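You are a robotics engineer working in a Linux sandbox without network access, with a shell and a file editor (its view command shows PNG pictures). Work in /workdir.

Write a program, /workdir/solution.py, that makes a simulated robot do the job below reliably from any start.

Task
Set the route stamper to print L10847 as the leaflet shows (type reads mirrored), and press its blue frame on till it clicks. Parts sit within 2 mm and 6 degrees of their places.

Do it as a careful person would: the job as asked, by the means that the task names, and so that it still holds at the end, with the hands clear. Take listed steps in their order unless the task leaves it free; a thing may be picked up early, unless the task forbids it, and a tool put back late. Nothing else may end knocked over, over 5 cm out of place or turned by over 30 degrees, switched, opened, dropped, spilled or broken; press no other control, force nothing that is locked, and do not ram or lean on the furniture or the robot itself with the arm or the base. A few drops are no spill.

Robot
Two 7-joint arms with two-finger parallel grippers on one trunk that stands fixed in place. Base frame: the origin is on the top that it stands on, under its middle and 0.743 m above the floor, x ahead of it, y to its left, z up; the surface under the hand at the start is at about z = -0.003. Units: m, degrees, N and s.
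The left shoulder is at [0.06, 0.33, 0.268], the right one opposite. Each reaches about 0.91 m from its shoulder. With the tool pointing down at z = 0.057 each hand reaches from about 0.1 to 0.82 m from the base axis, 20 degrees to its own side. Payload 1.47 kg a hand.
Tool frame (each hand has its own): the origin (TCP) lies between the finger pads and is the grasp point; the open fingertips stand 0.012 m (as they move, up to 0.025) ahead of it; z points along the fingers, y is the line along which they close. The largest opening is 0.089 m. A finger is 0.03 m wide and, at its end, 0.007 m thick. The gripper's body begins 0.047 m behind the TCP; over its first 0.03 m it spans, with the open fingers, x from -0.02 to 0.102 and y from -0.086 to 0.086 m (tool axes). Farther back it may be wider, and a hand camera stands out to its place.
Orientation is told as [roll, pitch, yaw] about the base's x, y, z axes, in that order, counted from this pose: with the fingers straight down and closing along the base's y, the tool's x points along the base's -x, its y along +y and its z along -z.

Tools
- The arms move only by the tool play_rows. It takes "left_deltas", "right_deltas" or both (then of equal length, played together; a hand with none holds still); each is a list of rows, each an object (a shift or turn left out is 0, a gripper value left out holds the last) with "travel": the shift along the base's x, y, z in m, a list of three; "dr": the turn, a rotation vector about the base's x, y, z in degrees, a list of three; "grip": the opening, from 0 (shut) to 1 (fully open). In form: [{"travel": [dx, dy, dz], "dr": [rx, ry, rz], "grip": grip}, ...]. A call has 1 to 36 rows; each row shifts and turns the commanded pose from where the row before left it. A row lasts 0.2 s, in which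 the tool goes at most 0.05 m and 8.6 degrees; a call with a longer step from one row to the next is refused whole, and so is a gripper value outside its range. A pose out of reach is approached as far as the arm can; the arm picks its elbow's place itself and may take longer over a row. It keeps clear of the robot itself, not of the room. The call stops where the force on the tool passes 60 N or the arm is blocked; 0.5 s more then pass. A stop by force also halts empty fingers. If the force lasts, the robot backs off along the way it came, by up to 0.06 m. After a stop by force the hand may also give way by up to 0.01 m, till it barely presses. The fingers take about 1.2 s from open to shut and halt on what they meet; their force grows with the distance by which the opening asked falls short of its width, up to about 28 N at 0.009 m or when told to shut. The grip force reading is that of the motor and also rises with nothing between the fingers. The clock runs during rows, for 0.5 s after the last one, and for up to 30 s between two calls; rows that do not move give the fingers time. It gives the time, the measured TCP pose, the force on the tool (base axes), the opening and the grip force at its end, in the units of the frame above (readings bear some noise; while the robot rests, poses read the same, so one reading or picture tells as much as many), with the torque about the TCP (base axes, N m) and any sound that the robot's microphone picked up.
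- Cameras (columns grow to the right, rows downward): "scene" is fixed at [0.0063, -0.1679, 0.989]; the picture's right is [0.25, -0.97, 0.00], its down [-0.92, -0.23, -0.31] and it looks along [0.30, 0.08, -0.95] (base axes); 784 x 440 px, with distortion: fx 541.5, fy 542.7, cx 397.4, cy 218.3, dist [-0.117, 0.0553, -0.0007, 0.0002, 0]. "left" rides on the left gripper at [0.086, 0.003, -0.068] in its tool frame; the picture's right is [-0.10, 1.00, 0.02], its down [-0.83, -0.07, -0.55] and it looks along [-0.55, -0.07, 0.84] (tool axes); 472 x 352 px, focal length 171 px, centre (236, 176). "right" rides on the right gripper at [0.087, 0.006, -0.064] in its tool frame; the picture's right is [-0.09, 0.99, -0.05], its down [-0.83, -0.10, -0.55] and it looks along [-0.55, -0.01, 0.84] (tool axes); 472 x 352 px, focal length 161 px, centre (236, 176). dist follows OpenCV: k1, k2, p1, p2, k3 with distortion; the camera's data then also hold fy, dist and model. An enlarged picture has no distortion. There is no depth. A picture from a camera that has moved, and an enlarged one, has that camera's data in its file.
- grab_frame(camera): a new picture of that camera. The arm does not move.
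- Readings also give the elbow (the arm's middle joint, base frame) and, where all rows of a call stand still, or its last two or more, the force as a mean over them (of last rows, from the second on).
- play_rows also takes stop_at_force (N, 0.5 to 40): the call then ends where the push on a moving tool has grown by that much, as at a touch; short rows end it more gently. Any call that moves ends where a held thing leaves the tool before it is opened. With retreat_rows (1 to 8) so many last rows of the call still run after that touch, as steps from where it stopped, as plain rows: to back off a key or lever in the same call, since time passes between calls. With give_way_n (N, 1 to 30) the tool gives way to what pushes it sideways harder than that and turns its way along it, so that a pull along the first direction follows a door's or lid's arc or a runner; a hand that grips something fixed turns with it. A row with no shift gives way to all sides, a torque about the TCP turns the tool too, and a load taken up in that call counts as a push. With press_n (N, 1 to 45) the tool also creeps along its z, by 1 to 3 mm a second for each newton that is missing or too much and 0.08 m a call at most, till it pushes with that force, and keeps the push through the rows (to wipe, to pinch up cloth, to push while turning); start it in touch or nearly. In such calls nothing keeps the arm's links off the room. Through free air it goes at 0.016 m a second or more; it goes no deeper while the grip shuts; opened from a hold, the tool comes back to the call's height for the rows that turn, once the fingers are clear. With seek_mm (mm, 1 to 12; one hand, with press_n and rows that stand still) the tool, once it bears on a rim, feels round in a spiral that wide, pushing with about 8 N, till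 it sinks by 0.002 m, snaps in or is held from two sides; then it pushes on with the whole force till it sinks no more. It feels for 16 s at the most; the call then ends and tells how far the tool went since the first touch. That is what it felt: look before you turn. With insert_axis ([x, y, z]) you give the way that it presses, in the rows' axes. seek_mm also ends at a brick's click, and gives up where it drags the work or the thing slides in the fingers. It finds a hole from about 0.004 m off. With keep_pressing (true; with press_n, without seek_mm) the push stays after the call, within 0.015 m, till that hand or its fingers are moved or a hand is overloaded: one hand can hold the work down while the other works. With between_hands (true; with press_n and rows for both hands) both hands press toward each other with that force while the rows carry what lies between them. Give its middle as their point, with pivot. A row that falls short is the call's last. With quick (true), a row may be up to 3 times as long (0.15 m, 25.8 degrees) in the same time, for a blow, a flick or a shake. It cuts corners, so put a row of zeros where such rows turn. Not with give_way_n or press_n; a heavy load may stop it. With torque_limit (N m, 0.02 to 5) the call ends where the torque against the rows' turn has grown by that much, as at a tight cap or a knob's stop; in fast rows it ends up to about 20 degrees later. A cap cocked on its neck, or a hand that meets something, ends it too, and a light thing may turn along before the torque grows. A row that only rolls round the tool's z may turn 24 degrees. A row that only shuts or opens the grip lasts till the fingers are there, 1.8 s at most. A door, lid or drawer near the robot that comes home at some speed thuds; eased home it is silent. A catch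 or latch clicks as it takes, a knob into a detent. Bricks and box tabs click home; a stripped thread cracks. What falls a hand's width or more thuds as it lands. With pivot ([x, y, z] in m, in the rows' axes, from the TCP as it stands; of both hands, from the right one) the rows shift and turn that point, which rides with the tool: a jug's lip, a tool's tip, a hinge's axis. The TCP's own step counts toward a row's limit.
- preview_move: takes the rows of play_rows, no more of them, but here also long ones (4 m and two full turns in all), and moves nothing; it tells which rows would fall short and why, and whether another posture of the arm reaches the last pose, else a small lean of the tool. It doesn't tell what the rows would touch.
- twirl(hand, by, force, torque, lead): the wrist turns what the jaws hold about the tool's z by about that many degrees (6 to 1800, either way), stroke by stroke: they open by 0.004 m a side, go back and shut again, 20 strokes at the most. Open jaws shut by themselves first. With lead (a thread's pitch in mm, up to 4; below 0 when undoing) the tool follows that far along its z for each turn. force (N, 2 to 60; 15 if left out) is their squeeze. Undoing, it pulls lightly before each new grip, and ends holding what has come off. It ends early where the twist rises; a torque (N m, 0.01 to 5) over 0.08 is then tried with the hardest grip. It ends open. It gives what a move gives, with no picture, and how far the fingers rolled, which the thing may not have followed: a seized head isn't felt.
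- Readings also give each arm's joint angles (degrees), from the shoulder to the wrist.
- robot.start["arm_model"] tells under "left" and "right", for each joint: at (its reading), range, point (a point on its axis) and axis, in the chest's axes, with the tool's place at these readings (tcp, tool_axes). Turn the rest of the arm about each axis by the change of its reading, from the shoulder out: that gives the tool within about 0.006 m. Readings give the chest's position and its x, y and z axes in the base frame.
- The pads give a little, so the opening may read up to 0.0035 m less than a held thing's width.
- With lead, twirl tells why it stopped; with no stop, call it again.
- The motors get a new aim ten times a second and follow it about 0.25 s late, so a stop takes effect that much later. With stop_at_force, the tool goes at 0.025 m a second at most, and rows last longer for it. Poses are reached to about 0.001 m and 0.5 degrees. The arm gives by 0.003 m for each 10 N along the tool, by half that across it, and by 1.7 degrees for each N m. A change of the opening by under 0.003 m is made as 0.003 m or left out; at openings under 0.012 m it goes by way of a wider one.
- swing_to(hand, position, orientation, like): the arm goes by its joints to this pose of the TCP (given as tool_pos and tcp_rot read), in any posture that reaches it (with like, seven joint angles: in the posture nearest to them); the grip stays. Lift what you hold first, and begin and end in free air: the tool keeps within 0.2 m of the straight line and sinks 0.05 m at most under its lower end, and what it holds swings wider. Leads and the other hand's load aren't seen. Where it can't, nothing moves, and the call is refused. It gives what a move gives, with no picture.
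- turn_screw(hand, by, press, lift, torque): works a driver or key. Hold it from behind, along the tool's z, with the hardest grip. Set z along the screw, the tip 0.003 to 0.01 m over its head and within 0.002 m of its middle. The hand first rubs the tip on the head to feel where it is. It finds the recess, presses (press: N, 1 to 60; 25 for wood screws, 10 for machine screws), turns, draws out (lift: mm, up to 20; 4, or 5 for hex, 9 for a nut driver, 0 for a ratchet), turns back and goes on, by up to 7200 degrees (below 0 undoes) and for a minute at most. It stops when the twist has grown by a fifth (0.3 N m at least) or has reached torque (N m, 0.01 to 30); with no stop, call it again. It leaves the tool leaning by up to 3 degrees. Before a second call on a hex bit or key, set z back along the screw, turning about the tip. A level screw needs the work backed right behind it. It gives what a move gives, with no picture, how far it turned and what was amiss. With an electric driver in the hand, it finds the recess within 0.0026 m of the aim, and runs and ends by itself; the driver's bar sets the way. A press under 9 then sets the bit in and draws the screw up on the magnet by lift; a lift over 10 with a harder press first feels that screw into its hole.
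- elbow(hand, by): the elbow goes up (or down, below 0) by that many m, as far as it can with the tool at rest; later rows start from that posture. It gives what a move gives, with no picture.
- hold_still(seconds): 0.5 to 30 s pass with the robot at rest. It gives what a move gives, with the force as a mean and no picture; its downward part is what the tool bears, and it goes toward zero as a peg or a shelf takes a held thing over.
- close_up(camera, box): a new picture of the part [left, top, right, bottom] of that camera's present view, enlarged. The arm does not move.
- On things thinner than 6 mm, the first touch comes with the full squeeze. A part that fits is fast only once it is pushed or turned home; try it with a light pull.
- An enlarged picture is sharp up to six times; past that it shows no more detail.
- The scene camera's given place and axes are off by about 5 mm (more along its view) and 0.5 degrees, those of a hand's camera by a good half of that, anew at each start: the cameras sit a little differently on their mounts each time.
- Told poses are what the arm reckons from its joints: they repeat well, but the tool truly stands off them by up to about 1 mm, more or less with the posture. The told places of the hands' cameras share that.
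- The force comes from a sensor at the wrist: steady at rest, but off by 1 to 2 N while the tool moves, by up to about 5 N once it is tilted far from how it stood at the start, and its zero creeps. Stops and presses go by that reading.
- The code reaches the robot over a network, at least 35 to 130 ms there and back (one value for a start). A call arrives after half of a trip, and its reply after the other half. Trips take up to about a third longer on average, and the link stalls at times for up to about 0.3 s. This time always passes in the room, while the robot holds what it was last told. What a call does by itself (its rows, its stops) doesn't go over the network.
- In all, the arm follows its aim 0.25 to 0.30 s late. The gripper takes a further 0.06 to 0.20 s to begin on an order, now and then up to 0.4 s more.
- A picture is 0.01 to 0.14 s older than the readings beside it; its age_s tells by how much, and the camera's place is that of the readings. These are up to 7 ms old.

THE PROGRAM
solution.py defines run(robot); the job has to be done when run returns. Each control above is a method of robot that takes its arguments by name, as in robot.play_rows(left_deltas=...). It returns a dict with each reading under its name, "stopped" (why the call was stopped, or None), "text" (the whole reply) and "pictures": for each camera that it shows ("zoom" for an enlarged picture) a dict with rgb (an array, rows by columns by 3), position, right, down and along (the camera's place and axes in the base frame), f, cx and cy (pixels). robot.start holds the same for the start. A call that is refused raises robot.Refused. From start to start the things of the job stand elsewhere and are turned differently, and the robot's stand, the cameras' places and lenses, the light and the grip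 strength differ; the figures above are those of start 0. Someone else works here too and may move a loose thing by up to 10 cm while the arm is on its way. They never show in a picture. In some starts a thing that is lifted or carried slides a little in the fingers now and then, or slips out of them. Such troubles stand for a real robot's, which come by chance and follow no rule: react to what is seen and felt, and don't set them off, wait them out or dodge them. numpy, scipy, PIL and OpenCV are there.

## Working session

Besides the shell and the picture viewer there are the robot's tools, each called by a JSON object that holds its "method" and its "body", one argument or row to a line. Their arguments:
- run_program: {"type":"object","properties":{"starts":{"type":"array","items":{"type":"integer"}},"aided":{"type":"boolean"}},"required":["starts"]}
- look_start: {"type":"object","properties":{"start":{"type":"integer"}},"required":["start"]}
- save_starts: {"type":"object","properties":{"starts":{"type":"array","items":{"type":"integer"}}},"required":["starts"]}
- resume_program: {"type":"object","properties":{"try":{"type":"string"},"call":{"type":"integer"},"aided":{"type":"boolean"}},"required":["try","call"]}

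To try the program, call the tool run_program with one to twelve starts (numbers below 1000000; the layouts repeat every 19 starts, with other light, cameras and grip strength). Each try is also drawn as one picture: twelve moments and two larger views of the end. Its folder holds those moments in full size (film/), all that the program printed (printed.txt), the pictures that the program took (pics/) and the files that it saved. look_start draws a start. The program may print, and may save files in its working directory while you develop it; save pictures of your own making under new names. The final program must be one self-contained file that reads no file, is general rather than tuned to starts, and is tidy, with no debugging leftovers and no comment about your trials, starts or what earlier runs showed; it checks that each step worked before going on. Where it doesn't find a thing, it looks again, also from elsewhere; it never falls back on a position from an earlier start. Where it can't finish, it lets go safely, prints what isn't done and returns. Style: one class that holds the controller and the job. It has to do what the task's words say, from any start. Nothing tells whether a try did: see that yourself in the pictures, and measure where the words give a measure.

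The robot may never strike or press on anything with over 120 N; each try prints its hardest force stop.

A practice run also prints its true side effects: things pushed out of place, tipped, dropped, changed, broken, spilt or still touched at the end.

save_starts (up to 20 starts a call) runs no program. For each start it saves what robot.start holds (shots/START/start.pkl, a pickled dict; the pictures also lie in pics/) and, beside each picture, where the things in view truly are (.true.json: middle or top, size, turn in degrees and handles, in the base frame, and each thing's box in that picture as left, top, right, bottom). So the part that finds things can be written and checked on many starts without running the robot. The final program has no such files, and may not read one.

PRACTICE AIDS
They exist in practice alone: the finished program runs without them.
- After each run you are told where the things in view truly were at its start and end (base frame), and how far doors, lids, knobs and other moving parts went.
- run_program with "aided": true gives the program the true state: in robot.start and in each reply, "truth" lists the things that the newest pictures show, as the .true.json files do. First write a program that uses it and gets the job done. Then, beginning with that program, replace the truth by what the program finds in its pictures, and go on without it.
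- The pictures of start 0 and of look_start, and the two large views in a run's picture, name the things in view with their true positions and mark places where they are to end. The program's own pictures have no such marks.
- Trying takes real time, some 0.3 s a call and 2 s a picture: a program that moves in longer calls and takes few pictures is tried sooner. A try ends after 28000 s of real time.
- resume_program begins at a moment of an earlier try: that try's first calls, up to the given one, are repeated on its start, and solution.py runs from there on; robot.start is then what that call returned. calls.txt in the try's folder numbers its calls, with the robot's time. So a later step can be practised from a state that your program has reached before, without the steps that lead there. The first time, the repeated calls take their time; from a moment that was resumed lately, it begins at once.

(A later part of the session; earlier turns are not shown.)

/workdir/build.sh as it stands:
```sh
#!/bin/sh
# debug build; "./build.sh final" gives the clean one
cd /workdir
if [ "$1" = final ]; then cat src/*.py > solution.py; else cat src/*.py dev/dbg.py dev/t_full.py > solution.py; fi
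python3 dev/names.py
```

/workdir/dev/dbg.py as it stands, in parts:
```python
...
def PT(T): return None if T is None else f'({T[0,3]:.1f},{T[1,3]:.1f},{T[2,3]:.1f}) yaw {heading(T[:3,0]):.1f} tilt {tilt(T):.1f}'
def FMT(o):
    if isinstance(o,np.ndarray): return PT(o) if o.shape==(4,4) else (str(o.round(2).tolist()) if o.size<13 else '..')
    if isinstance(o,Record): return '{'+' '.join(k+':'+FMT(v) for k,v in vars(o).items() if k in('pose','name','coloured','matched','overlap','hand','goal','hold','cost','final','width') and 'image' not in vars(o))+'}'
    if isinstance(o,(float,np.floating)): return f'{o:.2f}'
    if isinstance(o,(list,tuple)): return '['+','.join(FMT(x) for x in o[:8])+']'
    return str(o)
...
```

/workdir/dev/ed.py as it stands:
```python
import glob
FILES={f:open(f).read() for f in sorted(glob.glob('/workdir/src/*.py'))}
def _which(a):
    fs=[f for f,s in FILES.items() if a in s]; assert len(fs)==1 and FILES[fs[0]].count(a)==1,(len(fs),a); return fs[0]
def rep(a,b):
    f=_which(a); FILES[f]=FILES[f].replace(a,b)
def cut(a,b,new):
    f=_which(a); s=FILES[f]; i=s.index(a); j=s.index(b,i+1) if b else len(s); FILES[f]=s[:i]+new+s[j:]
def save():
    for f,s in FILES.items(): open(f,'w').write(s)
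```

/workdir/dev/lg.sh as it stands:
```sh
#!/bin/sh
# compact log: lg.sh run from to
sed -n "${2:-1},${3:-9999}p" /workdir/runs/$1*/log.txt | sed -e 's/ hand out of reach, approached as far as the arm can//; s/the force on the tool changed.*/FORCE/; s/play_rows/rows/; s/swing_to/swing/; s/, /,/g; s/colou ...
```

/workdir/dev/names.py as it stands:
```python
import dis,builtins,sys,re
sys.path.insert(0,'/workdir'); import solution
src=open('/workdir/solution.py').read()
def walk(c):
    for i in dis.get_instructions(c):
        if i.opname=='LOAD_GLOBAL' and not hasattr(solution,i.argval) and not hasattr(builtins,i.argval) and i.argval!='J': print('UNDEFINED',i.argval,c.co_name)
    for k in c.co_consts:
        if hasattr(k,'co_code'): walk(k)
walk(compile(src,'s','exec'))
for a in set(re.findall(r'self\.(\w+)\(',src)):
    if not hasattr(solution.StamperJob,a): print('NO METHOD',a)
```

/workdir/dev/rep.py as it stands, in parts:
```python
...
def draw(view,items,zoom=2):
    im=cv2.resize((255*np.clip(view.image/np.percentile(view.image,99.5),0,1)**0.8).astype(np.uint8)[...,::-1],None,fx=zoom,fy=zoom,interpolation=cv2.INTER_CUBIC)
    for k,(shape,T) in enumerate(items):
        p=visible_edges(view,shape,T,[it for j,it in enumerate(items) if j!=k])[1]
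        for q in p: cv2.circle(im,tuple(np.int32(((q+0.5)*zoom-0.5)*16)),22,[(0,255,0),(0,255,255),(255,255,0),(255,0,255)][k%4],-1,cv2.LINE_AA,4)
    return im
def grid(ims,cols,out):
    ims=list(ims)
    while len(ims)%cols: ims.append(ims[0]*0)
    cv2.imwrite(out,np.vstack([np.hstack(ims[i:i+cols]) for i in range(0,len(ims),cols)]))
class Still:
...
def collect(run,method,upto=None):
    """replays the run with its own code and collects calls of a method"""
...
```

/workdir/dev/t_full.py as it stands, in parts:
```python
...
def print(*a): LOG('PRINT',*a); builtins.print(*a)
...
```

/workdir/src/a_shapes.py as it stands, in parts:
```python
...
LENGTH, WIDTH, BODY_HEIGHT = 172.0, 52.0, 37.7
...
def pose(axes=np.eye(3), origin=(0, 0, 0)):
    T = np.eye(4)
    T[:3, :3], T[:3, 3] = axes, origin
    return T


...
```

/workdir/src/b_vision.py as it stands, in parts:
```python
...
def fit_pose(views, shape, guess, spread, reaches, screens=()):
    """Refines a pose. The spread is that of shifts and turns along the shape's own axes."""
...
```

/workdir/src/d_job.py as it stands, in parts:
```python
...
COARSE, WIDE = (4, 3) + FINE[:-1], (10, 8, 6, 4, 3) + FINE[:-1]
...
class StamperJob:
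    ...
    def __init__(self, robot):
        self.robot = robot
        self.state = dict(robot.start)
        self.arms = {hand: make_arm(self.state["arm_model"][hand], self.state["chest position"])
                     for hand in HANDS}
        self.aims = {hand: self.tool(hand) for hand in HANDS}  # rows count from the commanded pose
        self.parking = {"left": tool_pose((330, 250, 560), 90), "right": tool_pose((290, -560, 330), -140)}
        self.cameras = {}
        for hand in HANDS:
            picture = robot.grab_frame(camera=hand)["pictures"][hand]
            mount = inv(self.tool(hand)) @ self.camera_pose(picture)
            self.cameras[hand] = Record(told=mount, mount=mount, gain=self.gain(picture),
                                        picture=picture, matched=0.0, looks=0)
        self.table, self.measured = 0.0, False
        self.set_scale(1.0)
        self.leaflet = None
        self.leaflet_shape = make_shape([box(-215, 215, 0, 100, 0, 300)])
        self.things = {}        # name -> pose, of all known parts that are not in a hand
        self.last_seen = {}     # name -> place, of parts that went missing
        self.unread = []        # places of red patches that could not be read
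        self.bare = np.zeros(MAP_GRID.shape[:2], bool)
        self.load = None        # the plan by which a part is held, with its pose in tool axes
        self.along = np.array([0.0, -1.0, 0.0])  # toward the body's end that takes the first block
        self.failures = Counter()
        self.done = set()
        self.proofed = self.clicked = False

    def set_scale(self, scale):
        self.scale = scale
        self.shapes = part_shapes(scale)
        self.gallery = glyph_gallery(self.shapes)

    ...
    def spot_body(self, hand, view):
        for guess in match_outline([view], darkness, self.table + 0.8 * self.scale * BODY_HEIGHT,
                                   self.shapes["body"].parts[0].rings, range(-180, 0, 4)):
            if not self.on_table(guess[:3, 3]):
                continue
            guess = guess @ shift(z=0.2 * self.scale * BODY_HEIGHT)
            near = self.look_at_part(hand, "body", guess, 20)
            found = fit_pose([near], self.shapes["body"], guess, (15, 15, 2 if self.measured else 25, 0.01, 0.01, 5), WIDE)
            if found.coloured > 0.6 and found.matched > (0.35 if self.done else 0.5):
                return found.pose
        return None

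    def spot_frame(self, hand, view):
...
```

```bash
cd /workdir && python3 dev/judge.py 026; W=175 dev/lg.sh 026_start18 1 40
```

```text
026_start14 253 calls; refused 0 stops 2 elbow y 0.4348 -0.5918 maxF 10.2
026_start15 238 calls; refused 0 stops 1 elbow y 0.3719 -0.374 maxF 10.1
026_start16 261 calls; refused 0 stops 3 elbow y 0.3472 -0.386 maxF 26.1
026_start17 344 calls; refused 0 stops 4 elbow y 0.5419 -0.602 maxF 32.6
    222 TRUTH moved figure eight type block [181.  80.  23.] [180.  80.  13.]
    224 TRUTH moved figure eight type block [180.  80.  13.] [183.  79.  11.]
    312 PRINT Setback with block 4: it has shifted in the fingers.
    515 TRUTH moved route stamper body [ 334. -144.   19.] [ 337. -142.   19.]
026_start18 77 calls; refused 0 stops 0 elbow y 0.3441 -0.352 maxF 1.0
    53 PRINT Stopped: the body can't be measured. Not set: block L, block 1, block 0, block 8, block 4, block 7, the frame.
 fit [[2.82,-1.47,-2.1,0.25,-0.1,-0.16],0.89,0.89]
 fit [[4.33,-2.03,-5.35,0.0,-0.03,-0.04],0.74,0.74]
 [9] rows right 3.1 [0.5038,0.0365,0.2965] [0.0,0.0,0.0] [29,20,14,80,-5,80,-137] F [-0.1,0.1,-0.1] w 0.0889 
 [10] swing right 5.5 [0.2893,-0.5603,0.3298] [0.1,-0.1,-140.0] [-42,-30,-2,128,-1,82,-84] F [0.2,-0.1,0.2] w 0.0889 
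 [11] swing left 11.7 [0.3259,-0.0782,0.2617] [0.1,8.0,9.9] [52,5,2,105,7,74,-119] F [0.5,0.2,0.1] w 0.0889 
spot_body left -> (190.4,-0.2,7.2) yaw -12.3 tilt 0.0
 [14] swing left 13.9 [0.2214,-0.0622,0.138] [0.1,-4.2,1.6] [59,-2,10,136,-5,45,-106] F [0.3,-0.2,-0.1] w 0.0889 
 [15] rows left 15.1 [0.2212,-0.062,0.1197] [0.2,-4.1,1.7] [59,0,10,137,-6,42,-105] F [0.2,-0.1,0.0] w 0.0889 
 [18] rows left 17.2 [0.2209,-0.0618,0.1372] [0.1,-4.1,1.7] [59,-2,10,136,-5,45,-106] F [0.2,0.5,0.0] w 0.0889 
 [19] swing left 19.0 [0.2176,0.0789,0.1375] [-0.1,-4.1,1.5] [18,-39,44,159,29,52,-142] F [-0.2,0.3,-0.2] w 0.0889 
 [20] rows left 20.3 [0.2172,0.0782,0.1196] [-0.1,-4.0,1.4] [18,-36,46,161,30,48,-141] F [0.2,0.0,0.2] w 0.0889 
study_body left -> False
forget body -> None
 [23] rows left 22.6 [0.2171,0.0777,0.1381] [-0.2,-4.1,1.4] [18,-38,44,159,28,52,-141] F [0.7,0.1,-0.2] w 0.0889 
 [24] swing left 25.0 [0.3298,0.2507,0.5601] [-0.2,0.2,90.2] [17,-19,0,78,0,121,-73] F [0.6,0.1,-0.3] w 0.0889 
 [25] swing right 27.6 [0.2111,0.001,0.2632] [-0.1,8.2,-1.6] [39,-20,20,129,14,74,-126] F [0.0,0.1,0.0] w 0.0889 
 fit [[4.53,-2.01,-5.32,0.01,-0.04,-0.06],0.73,0.73]
spot_body right -> (199.8,-7.6,6.6) yaw -12.2 tilt 0.0
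 [30] swing right 30.1 [0.2182,-0.0775,0.1375] [0.0,-4.1,-3.5] [17,-38,44,159,29,52,-139] F [0.3,-0.2,0.2] w 0.0889 
 [31] rows right 31.3 [0.2178,-0.0778,0.1195] [0.0,-4.1,-3.5] [17,-36,46,160,29,48,-139] F [0.2,-0.4,-0.1] w 0.0889 
 fit [[4.63,-1.88,-5.38,0.04,-0.01,-0.03],0.80,0.80]
 [36] rows right 33.7 [0.2183,-0.077,0.1383] [0.1,-4.1,-3.5] [18,-38,44,159,28,52,-139] F [0.1,-0.4,0.0] w 0.0889 
 [37] swing right 35.5 [0.2271,0.0626,0.1377] [0.1,-3.8,-3.6] [65,-2,3,135,-5,45,-105] F [-0.1,-0.1,-0.1] w 0.0889 
 [38] rows right 36.7 [0.227,0.0621,0.1189] [0.2,-3.8,-3.6] [65,0,3,137,-5,42,-104] F [0.1,-0.1,0.2] w 0.0889 
 fit [[4.57,-1.95,-5.48,0.02,-0.0,-0.03],0.73,0.73]
study_body right -> False
forget body -> None
 [43] rows right 39.2 [0.2267,0.0621,0.1376] [0.3,-3.8,-3.6] [65,-2,4,136,-5,45,-105] F [0.2,-0.1,-0.5] w 0.0889 
 [44] swing right 41.8 [0.2894,-0.5605,0.33] [-0.1,0.0,-139.9] [-17,-32,-21,128,-11,83,-74] F [0.2,-0.2,0.1] w 0.0889 
 [45] swing left 43.7 [0.2265,0.0009,0.2617] [0.2,7.9,2.3] [37,-19,19,128,13,74,-127] F [0.6,0.2,0.0] w 0.0889 
spot_body left -> (198.3,-6.7,6.8) yaw -12.3 tilt 0.0
 [48] swing left 46.1 [0.2292,-0.0683,0.1374] [0.0,-3.7,2.3] [62,-1,7,134,-5,46,-106] F [0.0,-0.1,0.0] w 0.0889 
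 [49] rows left 47.4 [0.2299,-0.0678,0.1194] [0.0,-3.7,2.3] [61,1,7,135,-6,42,-106] F [-0.1,0.3,-0.1] w 0.0889 
 [52] rows left 49.5 [0.2297,-0.0682,0.1379] [-0.1,-3.7,2.3] [61,-1,7,134,-5,45,-106] F [0.5,0.0,-0.1] w 0.0889 
 [53] swing left 51.5 [0.2243,0.0727,0.1371] [-0.1,-3.9,2.6] [16,-36,45,158,28,51,-140] F [0.0,-0.2,-0.4] w 0.0889 
 [54] rows left 52.7 [0.2239,0.0716,0.1194] [-0.1,-3.9,2.5] [16,-33,47,159,28,46,-140] F [-0.2,0.3,-0.3] w 0.0889 
study_body left -> False
forget body -> None
 [57] rows left 54.9 [0.2239,0.0718,0.1379] [-0.2,-4.0,2.5] [17,-36,44,158,27,51,-140] F [-0.2,-0.2,0.0] w 0.0889 
 [58] swing left 57.3 [0.33,0.2499,0.5604] [-0.1,0.1,90.1] [16,-19,0,78,0,121,-73] F [-0.3,-0.2,-0.6] w 0.0889 
```

```bash
cd /workdir && cat > /tmp/t1.py <<'EOF'
exec(open('/workdir/dev/rep.py').read())
print(Still(18).true['route stamper body'])
cs=collect('026_start18','look_at_part',43)
ims=[draw(c.out,[(c.job.shapes['body'],c.a[2])],1) for c in cs]
for c in cs: print(c.i,PT(c.a[2]))
grid(ims,3,'/tmp/a.png')
EOF
python3 /tmp/t1.py
```

```text
{'name': 'route stamper body', 'centre': [0.195, -0.007, 0.017], 'size': [0.159, 0.048, 0.042], 'yaw': 168.0, 'tilt': 0, 'foot_top_z': [-0.004, 0.038]}
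12 (198.0,-10.0,37.7) yaw -16.0 tilt 0.0
16 (190.4,-0.2,7.2) yaw -12.3 tilt 0.0
21 (190.4,-0.2,7.2) yaw -12.3 tilt 0.0
28 (189.0,-4.0,37.7) yaw -16.0 tilt 0.0
34 (199.8,-7.6,6.6) yaw -12.2 tilt 0.0
41 (199.8,-7.6,6.6) yaw -12.2 tilt 0.0
```

View /tmp/a.png

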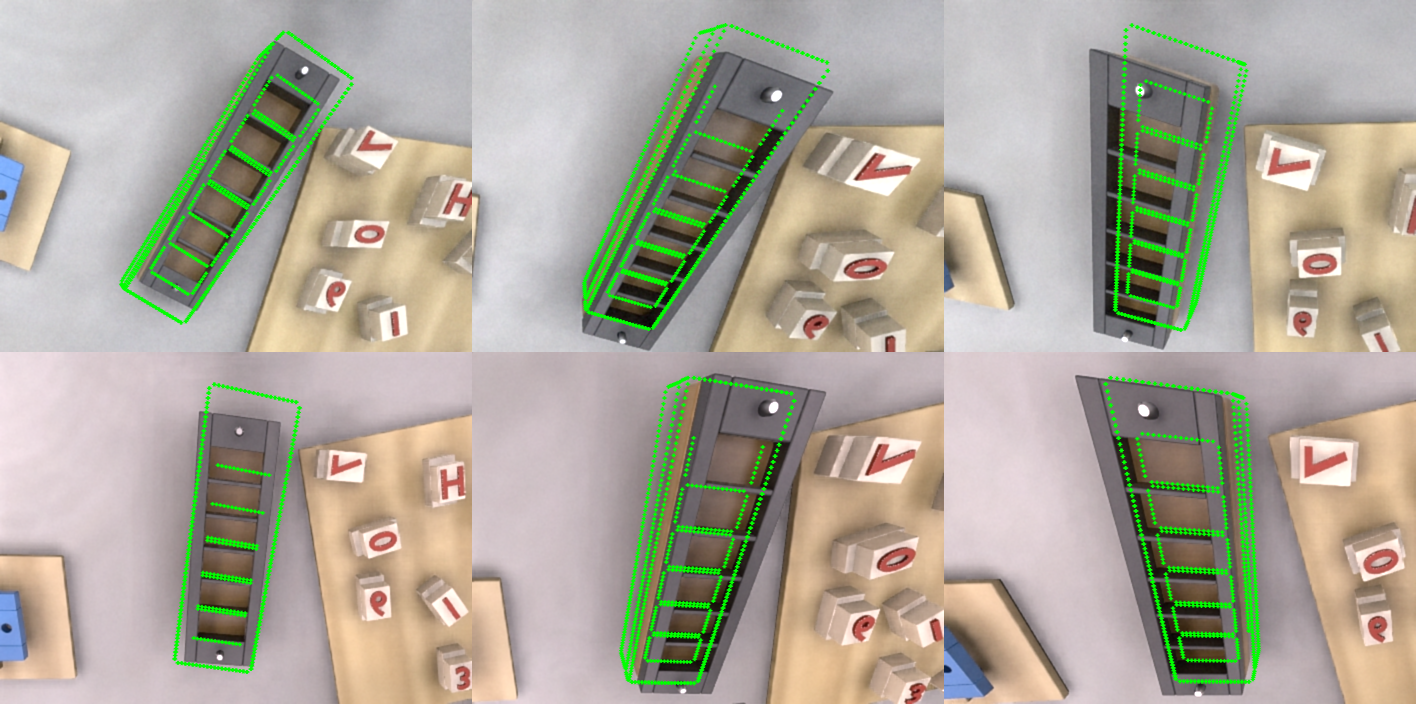

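```bash
cd /workdir && cat > /tmp/e.py <<'EOF'
exec(open('/workdir/dev/ed.py').read())
rep('''            found = fit_pose([near], self.shapes["body"], guess, (15, 15, 2 if self.measured else 25, 0.01, 0.01, 5), WIDE)
            if found.coloured > 0.6 and found.matched > (0.35 if self.done else 0.5):
                return found.pose
        return None
''','''            spread = (15, 15, 2 if self.measured else 25, 0.01, 0.01, 5)
            found = fit_pose([near], self.shapes["body"], guess, spread, WIDE)
            if found.coloured > 0.6 and found.matched > (0.35 if self.done else 0.5):
                return found.pose if self.measured else self.size_up(near, found.pose)
        return None

    def size_up(self, view, body):
        """One view can't tell size from distance: takes the scale at which the body stands on the table."""
        eye = view.pose[:3, 3]
        grown = (eye[2] - self.table) / (eye[2] - body[2, 3] + self.scale * BODY_HEIGHT)
        self.set_scale(self.scale * grown)
        return pose(body[:3, :3], eye + grown * (body[:3, 3] - eye))
''')
rep('self.table, self.measured = 0.0, False','self.table, self.measured = -3.0, False')
save()
EOF
python3 /tmp/e.py; ./build.sh; W=175 dev/lg.sh 026_start17 296 345 | grep -v "^read_b"
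```

```text
fit 4 -> {(253.5,202.7,-3.9) yaw -70.5 tilt 0.0 c:0.91 m:0.89}
plan 4 -> {hold:(-4.7,0.0,41.0) yaw -0.0 tilt 180.0 width:25.46 cost:3.07 hand:left name:4}
is_seated 4 -> False
 [225] rows left 230.7 [0.2495,0.2077,0.0887] [-1.3,0.1,109.2] [2,-48,42,174,38,52,-64] F [-0.2,0.6,0.0] w 0.0364 
 [226] rows left 231.9 [0.252,0.2073,0.0876] [-0.3,0.2,109.2] [0,-46,41,173,38,51,-64] F [-0.2,0.2,0.0] w 0.0364 
 [227] rows left 235.6 [0.2518,0.2076,0.0367] [-0.1,0.0,109.3] [8,-26,36,176,32,29,-58] F [-0.1,0.6,0.2] w 0.0364 
fit 4 -> {(253.7,203.0,-3.9) yaw -70.6 tilt 0.0 c:0.92 m:0.88}
fit 4 -> {(253.8,202.9,-3.9) yaw -70.6 tilt 0.1 c:0.92 m:0.88}
fit 4 -> {(253.8,202.9,-3.9) yaw -70.6 tilt 0.1 c:0.92 m:0.88}
fit 4 -> {(253.8,202.9,-3.9) yaw -70.6 tilt 0.1 c:0.92 m:0.88}
fit 4 -> {(253.7,203.0,-3.9) yaw -70.6 tilt 0.0 c:0.92 m:0.88}
 [229] rows left 237.8 [0.2518,0.2076,0.0369] [-0.1,0.1,109.3] [8,-26,36,176,32,29,-58] F [-0.3,0.5,0.3] w 0.0256 
 [230] rows left 239.5 [0.2515,0.2071,0.1051] [-0.1,0.1,109.3] [9,-46,29,172,26,52,-57] F [-0.1,0.5,0.0] w 0.0256 
 [231] rows left 243.3 [0.3054,-0.1178,0.1041] [0.0,0.2,138.7] [11,27,54,116,-29,50,40] F [-0.4,0.1,0.0] w 0.0256 
glide left -> True
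fit 4 -> {(305.9,-117.7,64.5) yaw -41.7 tilt 10.1 c:0.04 m:0.43}
PRINT Setback with block 4: it has shifted in the fingers.
free_place -> (207.5,-35.7,37.2) yaw -60.0 tilt 179.9
 [236] rows left 248.1 [0.2077,-0.0353,0.1045] [0.1,0.0,120.0] [-36,11,104,142,-17,42,20] F [0.0,0.5,-0.1] w 0.0256 
glide left -> True
 [237] rows left 251.1 [0.2077,-0.0355,0.0467] [0.1,0.1,119.9] [1,15,64,144,-25,32,26] F [-0.6,0.3,0.1] w 0.0256 
 [238] rows left 252.4 [0.2078,-0.0354,0.0452] [0.0,0.1,119.9] [2,15,63,144,-26,32,27] F [-0.3,0.0,0.2] w 0.0256 stopped in row 3 (left hand): FORCE
 [240] rows left 255.5 [0.2078,-0.0354,0.0451] [0.1,0.1,119.9] [2,15,63,144,-26,32,27] F [-0.6,0.3,-0.1] w 0.0335 
 [241] rows left 256.8 [0.2088,-0.0356,0.0876] [0.1,0.1,119.9] [-16,-4,85,143,8,37,2] F [0.0,0.1,-0.3] w 0.0335 
plan 4 -> {hold:(-4.7,0.0,41.0) yaw -0.0 tilt 180.0 width:25.46 cost:0.55 hand:left name:4}
 [243] rows left 258.2 [0.2083,-0.0359,0.0877] [0.1,0.1,119.9] [-16,-4,85,143,7,37,2] F [-0.1,0.0,0.3] w 0.0335 
forget 4 -> None
fit 4 -> {(210.1,-40.1,-3.9) yaw -59.9 tilt 0.0 c:0.92 m:0.88}
fit 4 -> {(210.1,-40.1,-4.0) yaw -59.9 tilt 0.1 c:0.92 m:0.88}
fit 4 -> {(210.1,-40.1,-4.0) yaw -59.9 tilt 0.1 c:0.92 m:0.88}
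fit 4 -> {(210.1,-40.1,-4.0) yaw -59.9 tilt 0.1 c:0.92 m:0.88}
fit 4 -> {(210.1,-40.1,-3.9) yaw -59.9 tilt 0.0 c:0.92 m:0.89}
plan 4 -> {hold:(-4.7,0.0,41.0) yaw -0.0 tilt 180.0 width:25.46 cost:0.55 hand:left name:4}
is_seated 4 -> False
 [248] rows left 260.4 [0.2074,-0.0362,0.0877] [0.1,0.1,119.9] [-16,-4,85,143,7,37,2] F [-0.1,0.4,-0.1] w 0.0368 
 [249] rows left 261.7 [0.2074,-0.0362,0.0877] [0.1,0.1,119.9] [-16,-4,85,143,7,37,2] F [-0.2,0.4,0.1] w 0.0368 
 [250] rows left 265.3 [0.2075,-0.0359,0.0368] [0.0,-0.4,120.4] [-46,-18,118,143,32,33,-15] F [0.3,0.3,0.3] w 0.0368 
fit 4 -> {(210.0,-40.0,-3.8) yaw -60.0 tilt 0.0 c:0.86 m:0.87}
fit 4 -> {(210.0,-40.0,-3.8) yaw -60.0 tilt 0.1 c:0.86 m:0.87}
fit 4 -> {(210.0,-40.0,-3.8) yaw -60.0 tilt 0.1 c:0.87 m:0.86}
fit 4 -> {(210.0,-40.0,-3.8) yaw -60.0 tilt 0.1 c:0.87 m:0.86}
fit 4 -> {(210.0,-40.0,-3.8) yaw -60.0 tilt 0.0 c:0.86 m:0.86}
 [252] rows left 267.6 [0.2074,-0.0357,0.0367] [0.1,0.1,120.4] [-46,-18,118,143,32,32,-15] F [-0.3,0.3,0.0] w 0.0256 
 [253] rows left 269.2 [0.2073,-0.036,0.1043] [0.0,-0.2,120.5] [-10,-12,78,142,18,42,-5] F [-0.3,0.3,-0.4] w 0.0256 
 [254] rows left 271.5 [0.3047,-0.1182,0.1046] [-0.2,-0.1,139.1] [-64,-31,120,116,33,53,-3] F [-0.3,0.4,0.0] w 0.0256 
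glide left -> True
fit 4 -> {(308.5,-121.1,63.2) yaw -41.2 tilt 1.2 c:0.85 m:0.78}
fit 4 -> {(308.6,-121.2,63.8) yaw -40.9 tilt 0.2 c:0.90 m:0.80}
 load [-4.93,0.02,-40.53] [0.0,-0.1,-0.0]
```

```bash
cd /workdir && cat > /tmp/t1.py <<'EOF'
exec(open('/workdir/dev/rep.py').read())
cs=[c for c in collect('026_start17','fit_part',258) if c.i>230 and c.load and c.a[1]=='4']
ims=[]
for c in cs[:2]:
    print(c.i,PT(c.a[2]),FMT(c.out))
    ims+=[draw(c.a[0][0],[],1),draw(c.a[0][0],[(c.job.shapes['4'],c.a[2])],1),draw(c.a[0][0],[(c.job.shapes['4'],c.out.pose)],1)]
grid(ims,3,'/tmp/a.png')
pickle.dump([(c.a[0][0].__dict__,c.a[2],c.job.scale) for c in cs[:1]],open('/tmp/l4.pkl','wb'))
EOF
python3 /tmp/t1.py
```

```text
234 (309.2,-121.0,63.3) yaw -41.3 tilt 0.2 {pose:(305.9,-117.7,64.5) yaw -41.7 tilt 10.1 coloured:0.04 matched:0.43}
257 (308.6,-121.3,63.8) yaw -40.9 tilt 0.2 {pose:(308.5,-121.1,63.2) yaw -41.2 tilt 1.2 coloured:0.85 matched:0.78}
```

View /tmp/a.png

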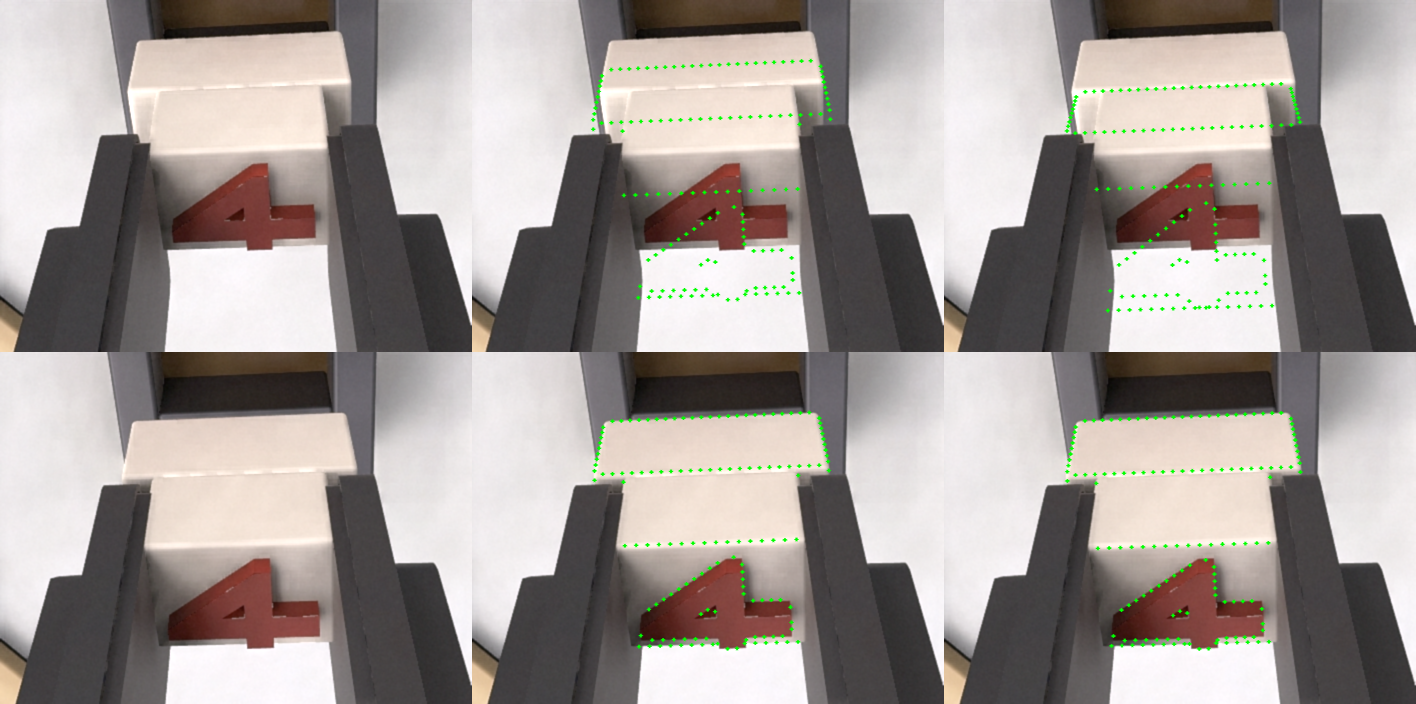

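{"method": "run_program", "body": {
  "starts": [18,20,25,28,21,36],
  "aided": true
}}

```text
start 18: the program ran to its end; ended at 453 s after 372 calls; force stops 0; side effects: none; picture: runs/027_start18/film.png
truly, at the start (base frame, m): route stamper body middle [0.195, -0.007, 0.017], turned 168.0 degrees; figure four type block middle [0.281, 0.222, 0.018], turned -168.0 degrees; figure zero type block middle [0.2, 0.094, 0.018], turned 11.0 degrees; figure seven type block middle [0.151, 0.072, 0.018], turned 170.0 degrees; figure one type block middle [0.252, 0.142, 0.018], turned -56.0 degrees; letter l type block middle [0.33, 0.215, 0.018], turned -39.0 degrees; figure eight type block middle [0.189, 0.183, 0.018], turned 73.0 degrees; blue locking frame middle [0.223, -0.232, 0.016], turned -97.0 degrees; route stamper leaflet middle [0.494, -0.027, 0.129], turned -82.0 degrees; figure three type block middle [0.308, 0.153, 0.018], turned -85.0 degrees; figure six type block middle [0.243, 0.09, 0.018], turned -88.0 degrees; type board middle [0.237, 0.146, 0.0], turned -85.0 degrees; letter h type block middle [0.167, 0.14, 0.018], turned -85.0 degrees
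truly, at the end (base frame, m): route stamper body middle [0.196, -0.007, 0.017], turned 168.0 degrees; figure four type block middle [0.165, -0.001, 0.033], turned -12.0 degrees; figure zero type block middle [0.206, -0.009, 0.033], turned 168.0 degrees; figure seven type block middle [0.145, 0.004, 0.033], turned -12.0 degrees; figure one type block middle [0.227, -0.014, 0.033], turned 167.0 degrees; letter l type block middle [0.247, -0.018, 0.033], turned -12.0 degrees; figure eight type block middle [0.186, -0.005, 0.033], turned -12.0 degrees; blue locking frame middle [0.3, 0.41, 0.0], turned -30.0 degrees; figure three type block middle [0.308, 0.153, 0.018], turned -85.0 degrees; type board middle [0.237, 0.146, 0.0], turned -85.0 degrees; letter h type block middle [0.167, 0.14, 0.018], turned -85.0 degrees; figure six type block middle [0.243, 0.09, 0.018], turned -88.0 degrees; small orange t-shirt middle [0.537, -0.435, 0.028], its own corners (two of the hem, then the upper outer ends) [[0.527, -0.401, -0.003], [0.553, -0.447, -0.002], [0.543, -0.519, -0.003], [0.452, -0.381, -0.003]], the middle of its top edge [0.556, -0.487, 0.024], 18% lying open
Stopped: the body is not to be found. Not set: the frame.

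start 20: the program ran to its end; ended at 590 s after 590 calls; force stops 0; side effects: none; picture: runs/027_start20/film.png
truly, at the start (base frame, m): route stamper body middle [0.218, -0.18, 0.023], turned 2.0 degrees; figure four type block middle [0.267, 0.131, 0.023], turned -63.0 degrees; figure zero type block middle [0.201, 0.117, 0.023], turned -178.0 degrees; figure seven type block middle [0.357, 0.116, 0.023], turned -137.0 degrees; figure one type block middle [0.199, 0.168, 0.02], turned -13.0 degrees; letter l type block middle [0.315, 0.142, 0.023], turned -93.0 degrees; figure eight type block middle [0.348, -0.019, 0.023], turned 27.0 degrees; blue locking frame middle [0.236, -0.411, 0.017], turned 163.0 degrees; figure three type block middle [0.353, 0.07, 0.023], turned -87.0 degrees; route stamper leaflet middle [0.512, -0.172, 0.131], turned -91.0 degrees; type board middle [0.281, 0.066, 0.003], turned -87.0 degrees; figure six type block middle [0.284, 0.009, 0.023], turned -90.0 degrees; letter h type block middle [0.209, 0.062, 0.023], turned -87.0 degrees; frame rest middle [0.22, -0.422, 0.007], turned -90.0 degrees
truly, at the end (base frame, m): route stamper body middle [0.218, -0.18, 0.023], turned 2.0 degrees; figure four type block middle [0.267, 0.131, 0.023], turned -63.0 degrees; figure zero type block middle [0.201, 0.117, 0.023], turned -178.0 degrees; figure seven type block middle [0.357, 0.116, 0.023], turned -137.0 degrees; figure one type block middle [0.199, 0.168, 0.02], turned -13.0 degrees; letter l type block middle [0.359, -0.101, 0.015], turned -120.0 degrees; figure eight type block middle [0.348, -0.019, 0.023], turned 27.0 degrees; blue locking frame middle [0.236, -0.411, 0.017], turned 163.0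 degrees; route stamper leaflet middle [0.512, -0.172, 0.131], turned -91.0 degrees; figure six type block middle [0.284, 0.009, 0.023], turned -90.0 degrees; figure three type block middle [0.353, 0.07, 0.023], turned -87.0 degrees; type board middle [0.281, 0.066, 0.003], turned -87.0 degrees; letter h type block middle [0.209, 0.062, 0.023], turned -87.0 degrees; frame rest middle [0.22, -0.422, 0.007], turned -90.0 degrees; small orange t-shirt middle [0.5, -0.565, 0.026], its own corners (two of the hem, then the upper outer ends) [[0.441, -0.594, 0.0], [0.456, -0.588, 0.0], [0.549, -0.683, 0.0], [0.447, -0.507, 0.0]], the middle of its top edge [0.584, -0.609, 0.004], 20% lying open
Setback with block L: the arm does not get there.
Setback with block L: the arm does not get there.
Setback with block L: the arm does not get there.
Setback with block L: the arm does not get there.
Setback with block L: the arm does not get there.
Setback with block L: the arm does not get there.
Setback with block L: the arm does not get there.
Setback with block L: the arm does not get there.
Setback with block L: the arm does not get there.
Setback with block L: the arm does not get there.
Stopped: block L could not be set. Not set: block L, block 1, block 0, block 8, block 4, block 7, the frame.

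start 25: the program ran to its end; ended at 222 s after 167 calls; force stops 0; side effects: none; picture: runs/027_start25/film.png
truly, at the start (base frame, m): route stamper body middle [0.285, -0.046, 0.018], turned 82.0 degrees; figure four type block middle [0.236, 0.263, 0.02], turned -59.0 degrees; figure zero type block middle [0.091, 0.099, 0.012], turned 127.0 degrees; figure seven type block middle [0.176, 0.254, 0.02], turned 54.0 degrees; figure one type block middle [0.031, 0.198, 0.012], turned 14.0 degrees; letter l type block middle [0.108, 0.236, 0.02], turned -86.0 degrees; figure eight type block middle [0.216, 0.31, 0.012], turned 63.0 degrees; blue locking frame middle [0.371, -0.258, 0.014], turned 66.0 degrees; route stamper leaflet middle [0.445, 0.195, 0.13], turned -62.0 degrees; figure six type block middle [0.221, 0.138, 0.02], turned -68.0 degrees; figure three type block middle [0.259, 0.215, 0.02], turned -65.0 degrees; type board middle [0.198, 0.186, 0.002], turned -65.0 degrees; letter h type block middle [0.138, 0.157, 0.02], turned -65.0 degrees; frame rest middle [0.389, -0.257, 0.006], turned -46.0 degrees; small orange t-shirt middle [0.691, -0.242, 0.027], its own corners (two of the hem, then the upper outer ends) [[0.741, -0.213, -0.001], [0.702, -0.226, -0.001], [0.757, -0.308, -0.002], [0.635, -0.247, -0.002]], the middle of its top edge [0.704, -0.301, 0.018], 18% lying open
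truly, at the end (base frame, m): route stamper body middle [0.285, -0.046, 0.018], turned 82.0 degrees; figure four type block middle [0.236, 0.263, 0.02], turned -59.0 degrees; figure zero type block middle [0.091, 0.099, 0.012], turned 127.0 degrees; figure seven type block middle [0.176, 0.254, 0.02], turned 54.0 degrees; figure one type block middle [0.032, 0.197, 0.012], turned 14.0 degrees; letter l type block middle [0.278, -0.098, 0.034], turned -98.0 degrees; figure eight type block middle [0.216, 0.31, 0.012], turned 63.0 degrees; blue locking frame middle [0.371, -0.258, 0.014], turned 66.0 degrees; letter h type block middle [0.138, 0.157, 0.02], turned -65.0 degrees; type board middle [0.198, 0.186, 0.002], turned -65.0 degrees; figure six type block middle [0.221, 0.138, 0.02], turned -68.0 degrees; figure three type block middle [0.259, 0.215, 0.02], turned -65.0 degrees; route stamper leaflet middle [0.445, 0.195, 0.13], turned -62.0 degrees
Setback with block 1: the arm does not get there.
Setback with block 1: the arm does not get there.
Setback with block 1: the arm does not get there.
Setback with block 1: the arm does not get there.
Setback with block 1: the left arm can't get out of the way.
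Setback with block 1: the left arm can't get out of the way.
Setback with block 1: the left arm can't get out of the way.
Setback with block 1: the left arm can't get out of the way.
Setback with block 1: the left arm can't get out of the way.
Setback with block 1: the left arm can't get out of the way.
Stopped: block 1 could not be set. Not set: block 1, block 0, block 8, block 4, block 7, the frame.

start 28: the program ran to its end; ended at 274 s after 251 calls; force stops 0; side effects: none; picture: runs/027_start28/film.png
truly, at the start (base frame, m): route stamper body middle [0.289, -0.097, 0.021], turned -89.0 degrees; figure four type block middle [0.253, 0.16, 0.022], turned -47.0 degrees; figure zero type block middle [0.32, 0.039, 0.022], turned -93.0 degrees; figure seven type block middle [0.176, 0.208, 0.014], turned -90.0 degrees; figure one type block middle [0.334, 0.178, 0.022], turned -75.0 degrees; letter l type block middle [0.389, 0.074, 0.022], turned -8.0 degrees; figure eight type block middle [0.206, 0.019, 0.022], turned 112.0 degrees; blue locking frame middle [0.366, -0.32, 0.019], turned -62.0 degrees; route stamper leaflet middle [0.558, -0.014, 0.132], turned -78.0 degrees; figure three type block middle [0.367, 0.131, 0.022], turned -79.0 degrees; frame rest middle [0.354, -0.325, 0.007], turned -96.0 degrees; type board middle [0.295, 0.116, 0.003], turned -79.0 degrees; figure six type block middle [0.305, 0.063, 0.022], turned -82.0 degrees; letter h type block middle [0.223, 0.102, 0.022], turned -79.0 degrees; small orange t-shirt middle [0.702, -0.405, 0.029], its own corners (two of the hem, then the upper outer ends) [[0.656, -0.401, 0.001], [0.675, -0.407, 0.001], [0.761, -0.36, 0.0], [0.618, -0.409, 0.0]], the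 middle of its top edge [0.717, -0.335, 0.004], 22% lying open
truly, at the end (base frame, m): route stamper body middle [0.29, -0.098, 0.021], turned -89.0 degrees; figure four type block middle [0.289, -0.066, 0.038], turned -89.0 degrees; figure zero type block middle [0.29, -0.109, 0.038], turned 91.0 degrees; figure seven type block middle [0.289, -0.044, 0.038], turned -89.0 degrees; figure one type block middle [0.29, -0.131, 0.038], turned 91.0 degrees; letter l type block middle [0.29, -0.153, 0.038], turned -89.0 degrees; figure eight type block middle [0.289, -0.088, 0.038], turned -89.0 degrees; blue locking frame middle [0.29, -0.098, 0.041], turned 91.0 degrees; figure six type block middle [0.305, 0.063, 0.022], turned -82.0 degrees; letter h type block middle [0.223, 0.102, 0.022], turned -79.0 degrees; type board middle [0.295, 0.116, 0.003], turned -79.0 degrees; route stamper leaflet middle [0.558, -0.014, 0.132], turned -78.0 degrees; figure three type block middle [0.367, 0.131, 0.022], turned -79.0 degrees; frame rest middle [0.354, -0.325, 0.007], turned -96.0 degrees
The stamper is set to print L10847 and its frame has clicked on.

start 21: the program ran to its end; ended at 359 s after 315 calls; force stops 0; side effects: none; picture: runs/027_start21/film.png
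truly, at the start (base frame, m): route stamper body middle [0.229, -0.151, 0.014], turned -92.0 degrees; figure four type block middle [0.241, 0.161, 0.015], turned 180.0 degrees; figure zero type block middle [0.183, 0.102, 0.015], turned -40.0 degrees; figure seven type block middle [0.338, 0.168, 0.015], turned -1.0 degrees; figure one type block middle [0.262, 0.18, 0.015], turned -8.0 degrees; letter l type block middle [0.318, -0.001, 0.015], turned 117.0 degrees; figure eight type block middle [0.365, 0.014, 0.015], turned -51.0 degrees; blue locking frame middle [0.203, -0.382, 0.012], turned -101.0 degrees; figure three type block middle [0.355, 0.081, 0.015], turned -99.0 degrees; type board middle [0.286, 0.092, -0.004], turned -99.0 degrees; route stamper leaflet middle [0.498, -0.146, 0.125], turned -96.0 degrees; figure six type block middle [0.277, 0.033, 0.015], turned -102.0 degrees; letter h type block middle [0.218, 0.102, 0.015], turned -99.0 degrees; frame rest middle [0.203, -0.382, 0.0], turned -101.0 degrees
truly, at the end (base frame, m): route stamper body middle [0.229, -0.151, 0.014], turned -92.0 degrees; figure four type block middle [0.23, -0.118, 0.03], turned -92.0 degrees; figure zero type block middle [0.229, -0.161, 0.03], turned -92.0 degrees; figure seven type block middle [0.231, -0.096, 0.03], turned -92.0 degrees; figure one type block middle [0.228, -0.183, 0.03], turned 88.0 degrees; letter l type block middle [0.227, -0.205, 0.03], turned -92.0 degrees; figure eight type block middle [0.23, -0.14, 0.03], turned -92.0 degrees; blue locking frame middle [0.229, -0.151, 0.034], turned 88.0 degrees; figure six type block middle [0.277, 0.033, 0.015], turned -102.0 degrees; route stamper leaflet middle [0.498, -0.146, 0.125],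 turned -96.0 degrees; frame rest middle [0.203, -0.382, 0.0], turned -101.0 degrees; letter h type block middle [0.218, 0.102, 0.015], turned -99.0 degrees; type board middle [0.286, 0.092, -0.004], turned -99.0 degrees; figure three type block middle [0.355, 0.081, 0.015], turned -99.0 degrees
Setback with the frame: the fingers met something.
The stamper is set to print L10847 and its frame has clicked on.

start 36: the program ran to its end; ended at 216 s after 244 calls; force stops 0; side effects: none; picture: runs/027_start36/film.png
truly, at the start (base frame, m): route stamper body middle [0.334, -0.143, 0.019], turned 139.0 degrees; figure four type block middle [0.239, 0.232, 0.006], turned -75.0 degrees; figure zero type block middle [0.293, 0.032, 0.019], turned 92.0 degrees; figure seven type block middle [0.341, 0.214, 0.011], turned 58.0 degrees; figure one type block middle [0.349, 0.097, 0.019], turned 138.0 degrees; letter l type block middle [0.234, 0.062, 0.016], turned 73.0 degrees; figure eight type block middle [0.232, 0.14, 0.006], turned -45.0 degrees; blue locking frame middle [0.256, -0.331, 0.013], turned 171.0 degrees; route stamper leaflet middle [0.581, -0.168, 0.128], turned -99.0 degrees; figure three type block middle [0.425, 0.086, 0.019], turned -98.0 degrees; type board middle [0.357, 0.096, 0.0], turned -98.0 degrees; figure six type block middle [0.35, 0.042, 0.019], turned -101.0 degrees; letter h type block middle [0.289, 0.105, 0.019], turned -98.0 degrees; small orange t-shirt middle [0.501, -0.584, 0.026], its own corners (two of the hem, then the upper outer ends) [[0.433, -0.58, -0.003], [0.473, -0.596, -0.003], [0.557, -0.663, -0.003], [0.395, -0.562, -0.003]], the middle of its top edge [0.571, -0.579, 0.0], 20%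 lying open; frame rest middle [0.253, -0.346, 0.004], turned -120.0 degrees
truly, at the end (base frame, m): route stamper body middle [0.334, -0.143, 0.019], turned 139.0 degrees; figure four type block middle [0.239, 0.232, 0.006], turned -75.0 degrees; figure zero type block middle [0.342, -0.151, 0.036], turned 139.0 degrees; figure seven type block middle [0.341, 0.214, 0.011], turned 58.0 degrees; figure one type block middle [0.359, -0.166, 0.036], turned 139.0 degrees; letter l type block middle [0.377, -0.181, 0.036], turned -41.0 degrees; figure eight type block middle [0.232, 0.14, 0.006], turned -45.0 degrees; blue locking frame middle [0.256, -0.331, 0.013], turned 171.0 degrees; letter h type block middle [0.289, 0.105, 0.019], turned -98.0 degrees; small orange t-shirt middle [0.501, -0.584, 0.026], its own corners (two of the hem, then the upper outer ends) [[0.433, -0.58, -0.003], [0.473, -0.596, -0.003], [0.557, -0.663, -0.003], [0.395, -0.562, -0.003]], the middle of its top edge [0.571, -0.579, 0.0], 20% lying open; frame rest middle [0.253, -0.346, 0.004], turned -120.0 degrees; type board middle [0.357, 0.096, 0.0], turned -98.0 degrees; figure six type block middle [0.35, 0.042, 0.019], turned -101.0 degrees
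Setback with block 8: the left arm can't get out of the way.
Setback with block 8: the left arm can't get out of the way.
Setback with block 8: the left arm can't get out of the way.
Setback with block 8: the left arm can't get out of the way.
Setback with block 8: the left arm can't get out of the way.
Setback with block 8: the left arm can't get out of the way.
Setback with block 8: the left arm can't get out of the way.
Setback with block 8: the left arm can't get out of the way.
Setback with block 8: the left arm can't get out of the way.
Setback with block 8: the left arm can't get out of the way.
Stopped: block 8 could not be set. Not set: block 8, block 4, block 7, the frame.
```

```bash
cd /workdir && f(){ n=$(grep -n "PRINT S" runs/$1/log.txt | sed -n ${4:-1}p | cut -d: -f1); echo "== $1 $n"; W=165 dev/lg.sh $1 $((n-$2)) $((n+$3)) | grep -v "^fit\|^read_b" | sed 's/ F \[.*\] w/ w/'; }; f 027_start36 8 3; f 027_start25 12 14; f 027_start20 10 2
```

```text
== 027_start36 292
REFUSED swing it found no way there; nothing moved
 [233] rows left 200.8 [0.33,0.1656,0.3748] [-0.2,0.0,148.4] [5,-33,18,121,10,91,-11] w 0.0336 
REFUSED swing it found no way there; nothing moved
 [235] rows left 205.5 [0.0383,0.2001,0.1566] [-0.1,-25.4,175.2] [43,-73,15,175,30,98,39] w 0.0336 ["left: row 17 (row 17: the arm would meet the r
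glide left -> False
 [236] swing left 207.9 [-0.0076,0.1996,0.1491] [0.4,-27.1,11.7] [118,-47,21,166,-1,80,-38] w 0.0336 
 [237] rows left 209.2 [-0.0077,0.1991,0.1435] [0.4,-27.1,12.0] [117,-46,21,167,-1,79,-38] w 0.0336 
PRINT Setback with block 8: the left arm can't get out of the way.
PRINT Setback with block 8: the left arm can't get out of the way.
PRINT Setback with block 8: the left arm can't get out of the way.
PRINT Setback with block 8: the left arm can't get out of the way.
== 027_start25 139
 [118] rows left 136.4 [0.0238,0.1964,0.0931] [0.2,42.2,-165.6] [85,-36,59,166,6,71,138] w 0.0345 
 [119] rows left 137.8 [0.0244,0.1956,0.0933] [0.1,42.0,-165.4] [85,-36,59,166,6,71,138] w 0.0345 
 [120] rows left 141.7 [0.0241,0.1961,0.0391] [0.1,42.0,-165.4] [70,-22,73,168,2,57,148] w 0.0345 
 [122] rows left 143.8 [0.0241,0.1961,0.0391] [0.1,42.0,-165.4] [70,-22,73,168,2,57,148] w 0.0232 
 [123] rows left 145.4 [0.0239,0.196,0.1069] [0.0,42.0,-165.4] [86,-40,57,166,7,74,136] w 0.0232 
free_place -> (173.0,-44.0,39.2) yaw 30.0 tilt 138.0
glide left -> False
PRINT Setback with block 1: the arm does not get there.
free_place -> (173.0,-44.0,39.2) yaw 30.0 tilt 138.0
glide left -> False
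PRINT Setback with block 1: the arm does not get there.
 [124] rows left 148.5 [0.0239,0.1959,0.1066] [0.1,42.0,-165.4] [86,-40,57,166,7,74,136] w 0.0232 
 [125] rows left 151.6 [0.0239,0.1961,0.0488] [0.1,42.0,-165.4] [74,-25,70,168,3,59,146] w 0.0232 
TRUTH moved figure one type block [ 31. 198. 21.] [ 32. 198. 12.]
 [126] rows left 153.8 [0.0245,0.196,0.0393] [0.1,42.0,-165.4] [70,-22,73,168,1,57,148] w 0.0232 
 [127] rows left 155.5 [0.0245,0.196,0.0393] [0.1,42.0,-165.4] [70,-22,73,168,1,57,148] w 0.0313 
 [128] rows left 157.0 [0.0237,0.1962,0.0936] [0.1,41.9,-165.4] [85,-37,59,166,7,71,138] w 0.0313 
 [129] rows left 159.7 [0.0241,0.1962,0.2209] [0.2,41.8,-165.3] [90,-53,42,155,0,96,125] w 0.0313 
 [130] swing left 164.2 [0.3302,0.25,0.5601] [0.1,0.1,90.3] [51,-21,-20,77,-8,122,-62] w 0.0313 
plan 1 -> {hold:(-8.2,-0.0,41.5) yaw 0.0 tilt 138.0 width:22.97 cost:13.67 hand:left name:1}
 [150] swing left 183.7 [0.3299,0.1653,0.3199] [0.0,-0.1,148.5] [5,-34,20,131,11,82,-12] w 0.0313 
 [151] rows left 189.6 [0.0243,0.1962,0.0935] [-0.1,41.9,-165.6] [85,-36,58,167,6,71,138] w 0.0313 
== 027_start20 102
REFUSED swing it found no way there; nothing moved
REFUSED swing it found no way there; nothing moved
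REFUSED swing it found no way there; nothing moved
REFUSED swing it found no way there; nothing moved
REFUSED swing it found no way there; nothing moved
 [104] rows left 87.7 [0.3302,0.1651,0.3257] [0.0,0.3,148.7] [5,-34,19,130,11,83,-11] w 0.0266 
 [105] swing left 90.3 [0.164,-0.1825,0.3254] [0.2,0.2,-178.1] [77,8,2,91,0,81,81] w 0.0266 
 [107] rows left 92.8 [0.1634,-0.1823,0.2853] [0.2,0.2,-177.7] [76,8,2,97,-1,74,81] w 0.0266 ['left: row 2 (row 2: the arm would meet the other arm
 [108] rows left 93.6 [0.1634,-0.1822,0.2852] [0.1,0.2,-177.7] [76,8,2,97,-1,74,81] w 0.0266 ['left: row 1 (row 1: the arm would meet the other arm
glide left -> False
PRINT Setback with block L: the arm does not get there.
free_place -> (360.0,-95.7,40.9) yaw 90.0 tilt 179.9
 [109] rows left 97.7 [0.3602,-0.0957,0.1075] [-0.1,-0.3,-90.2] [65,18,-11,115,5,47,141] w 0.0266 
```

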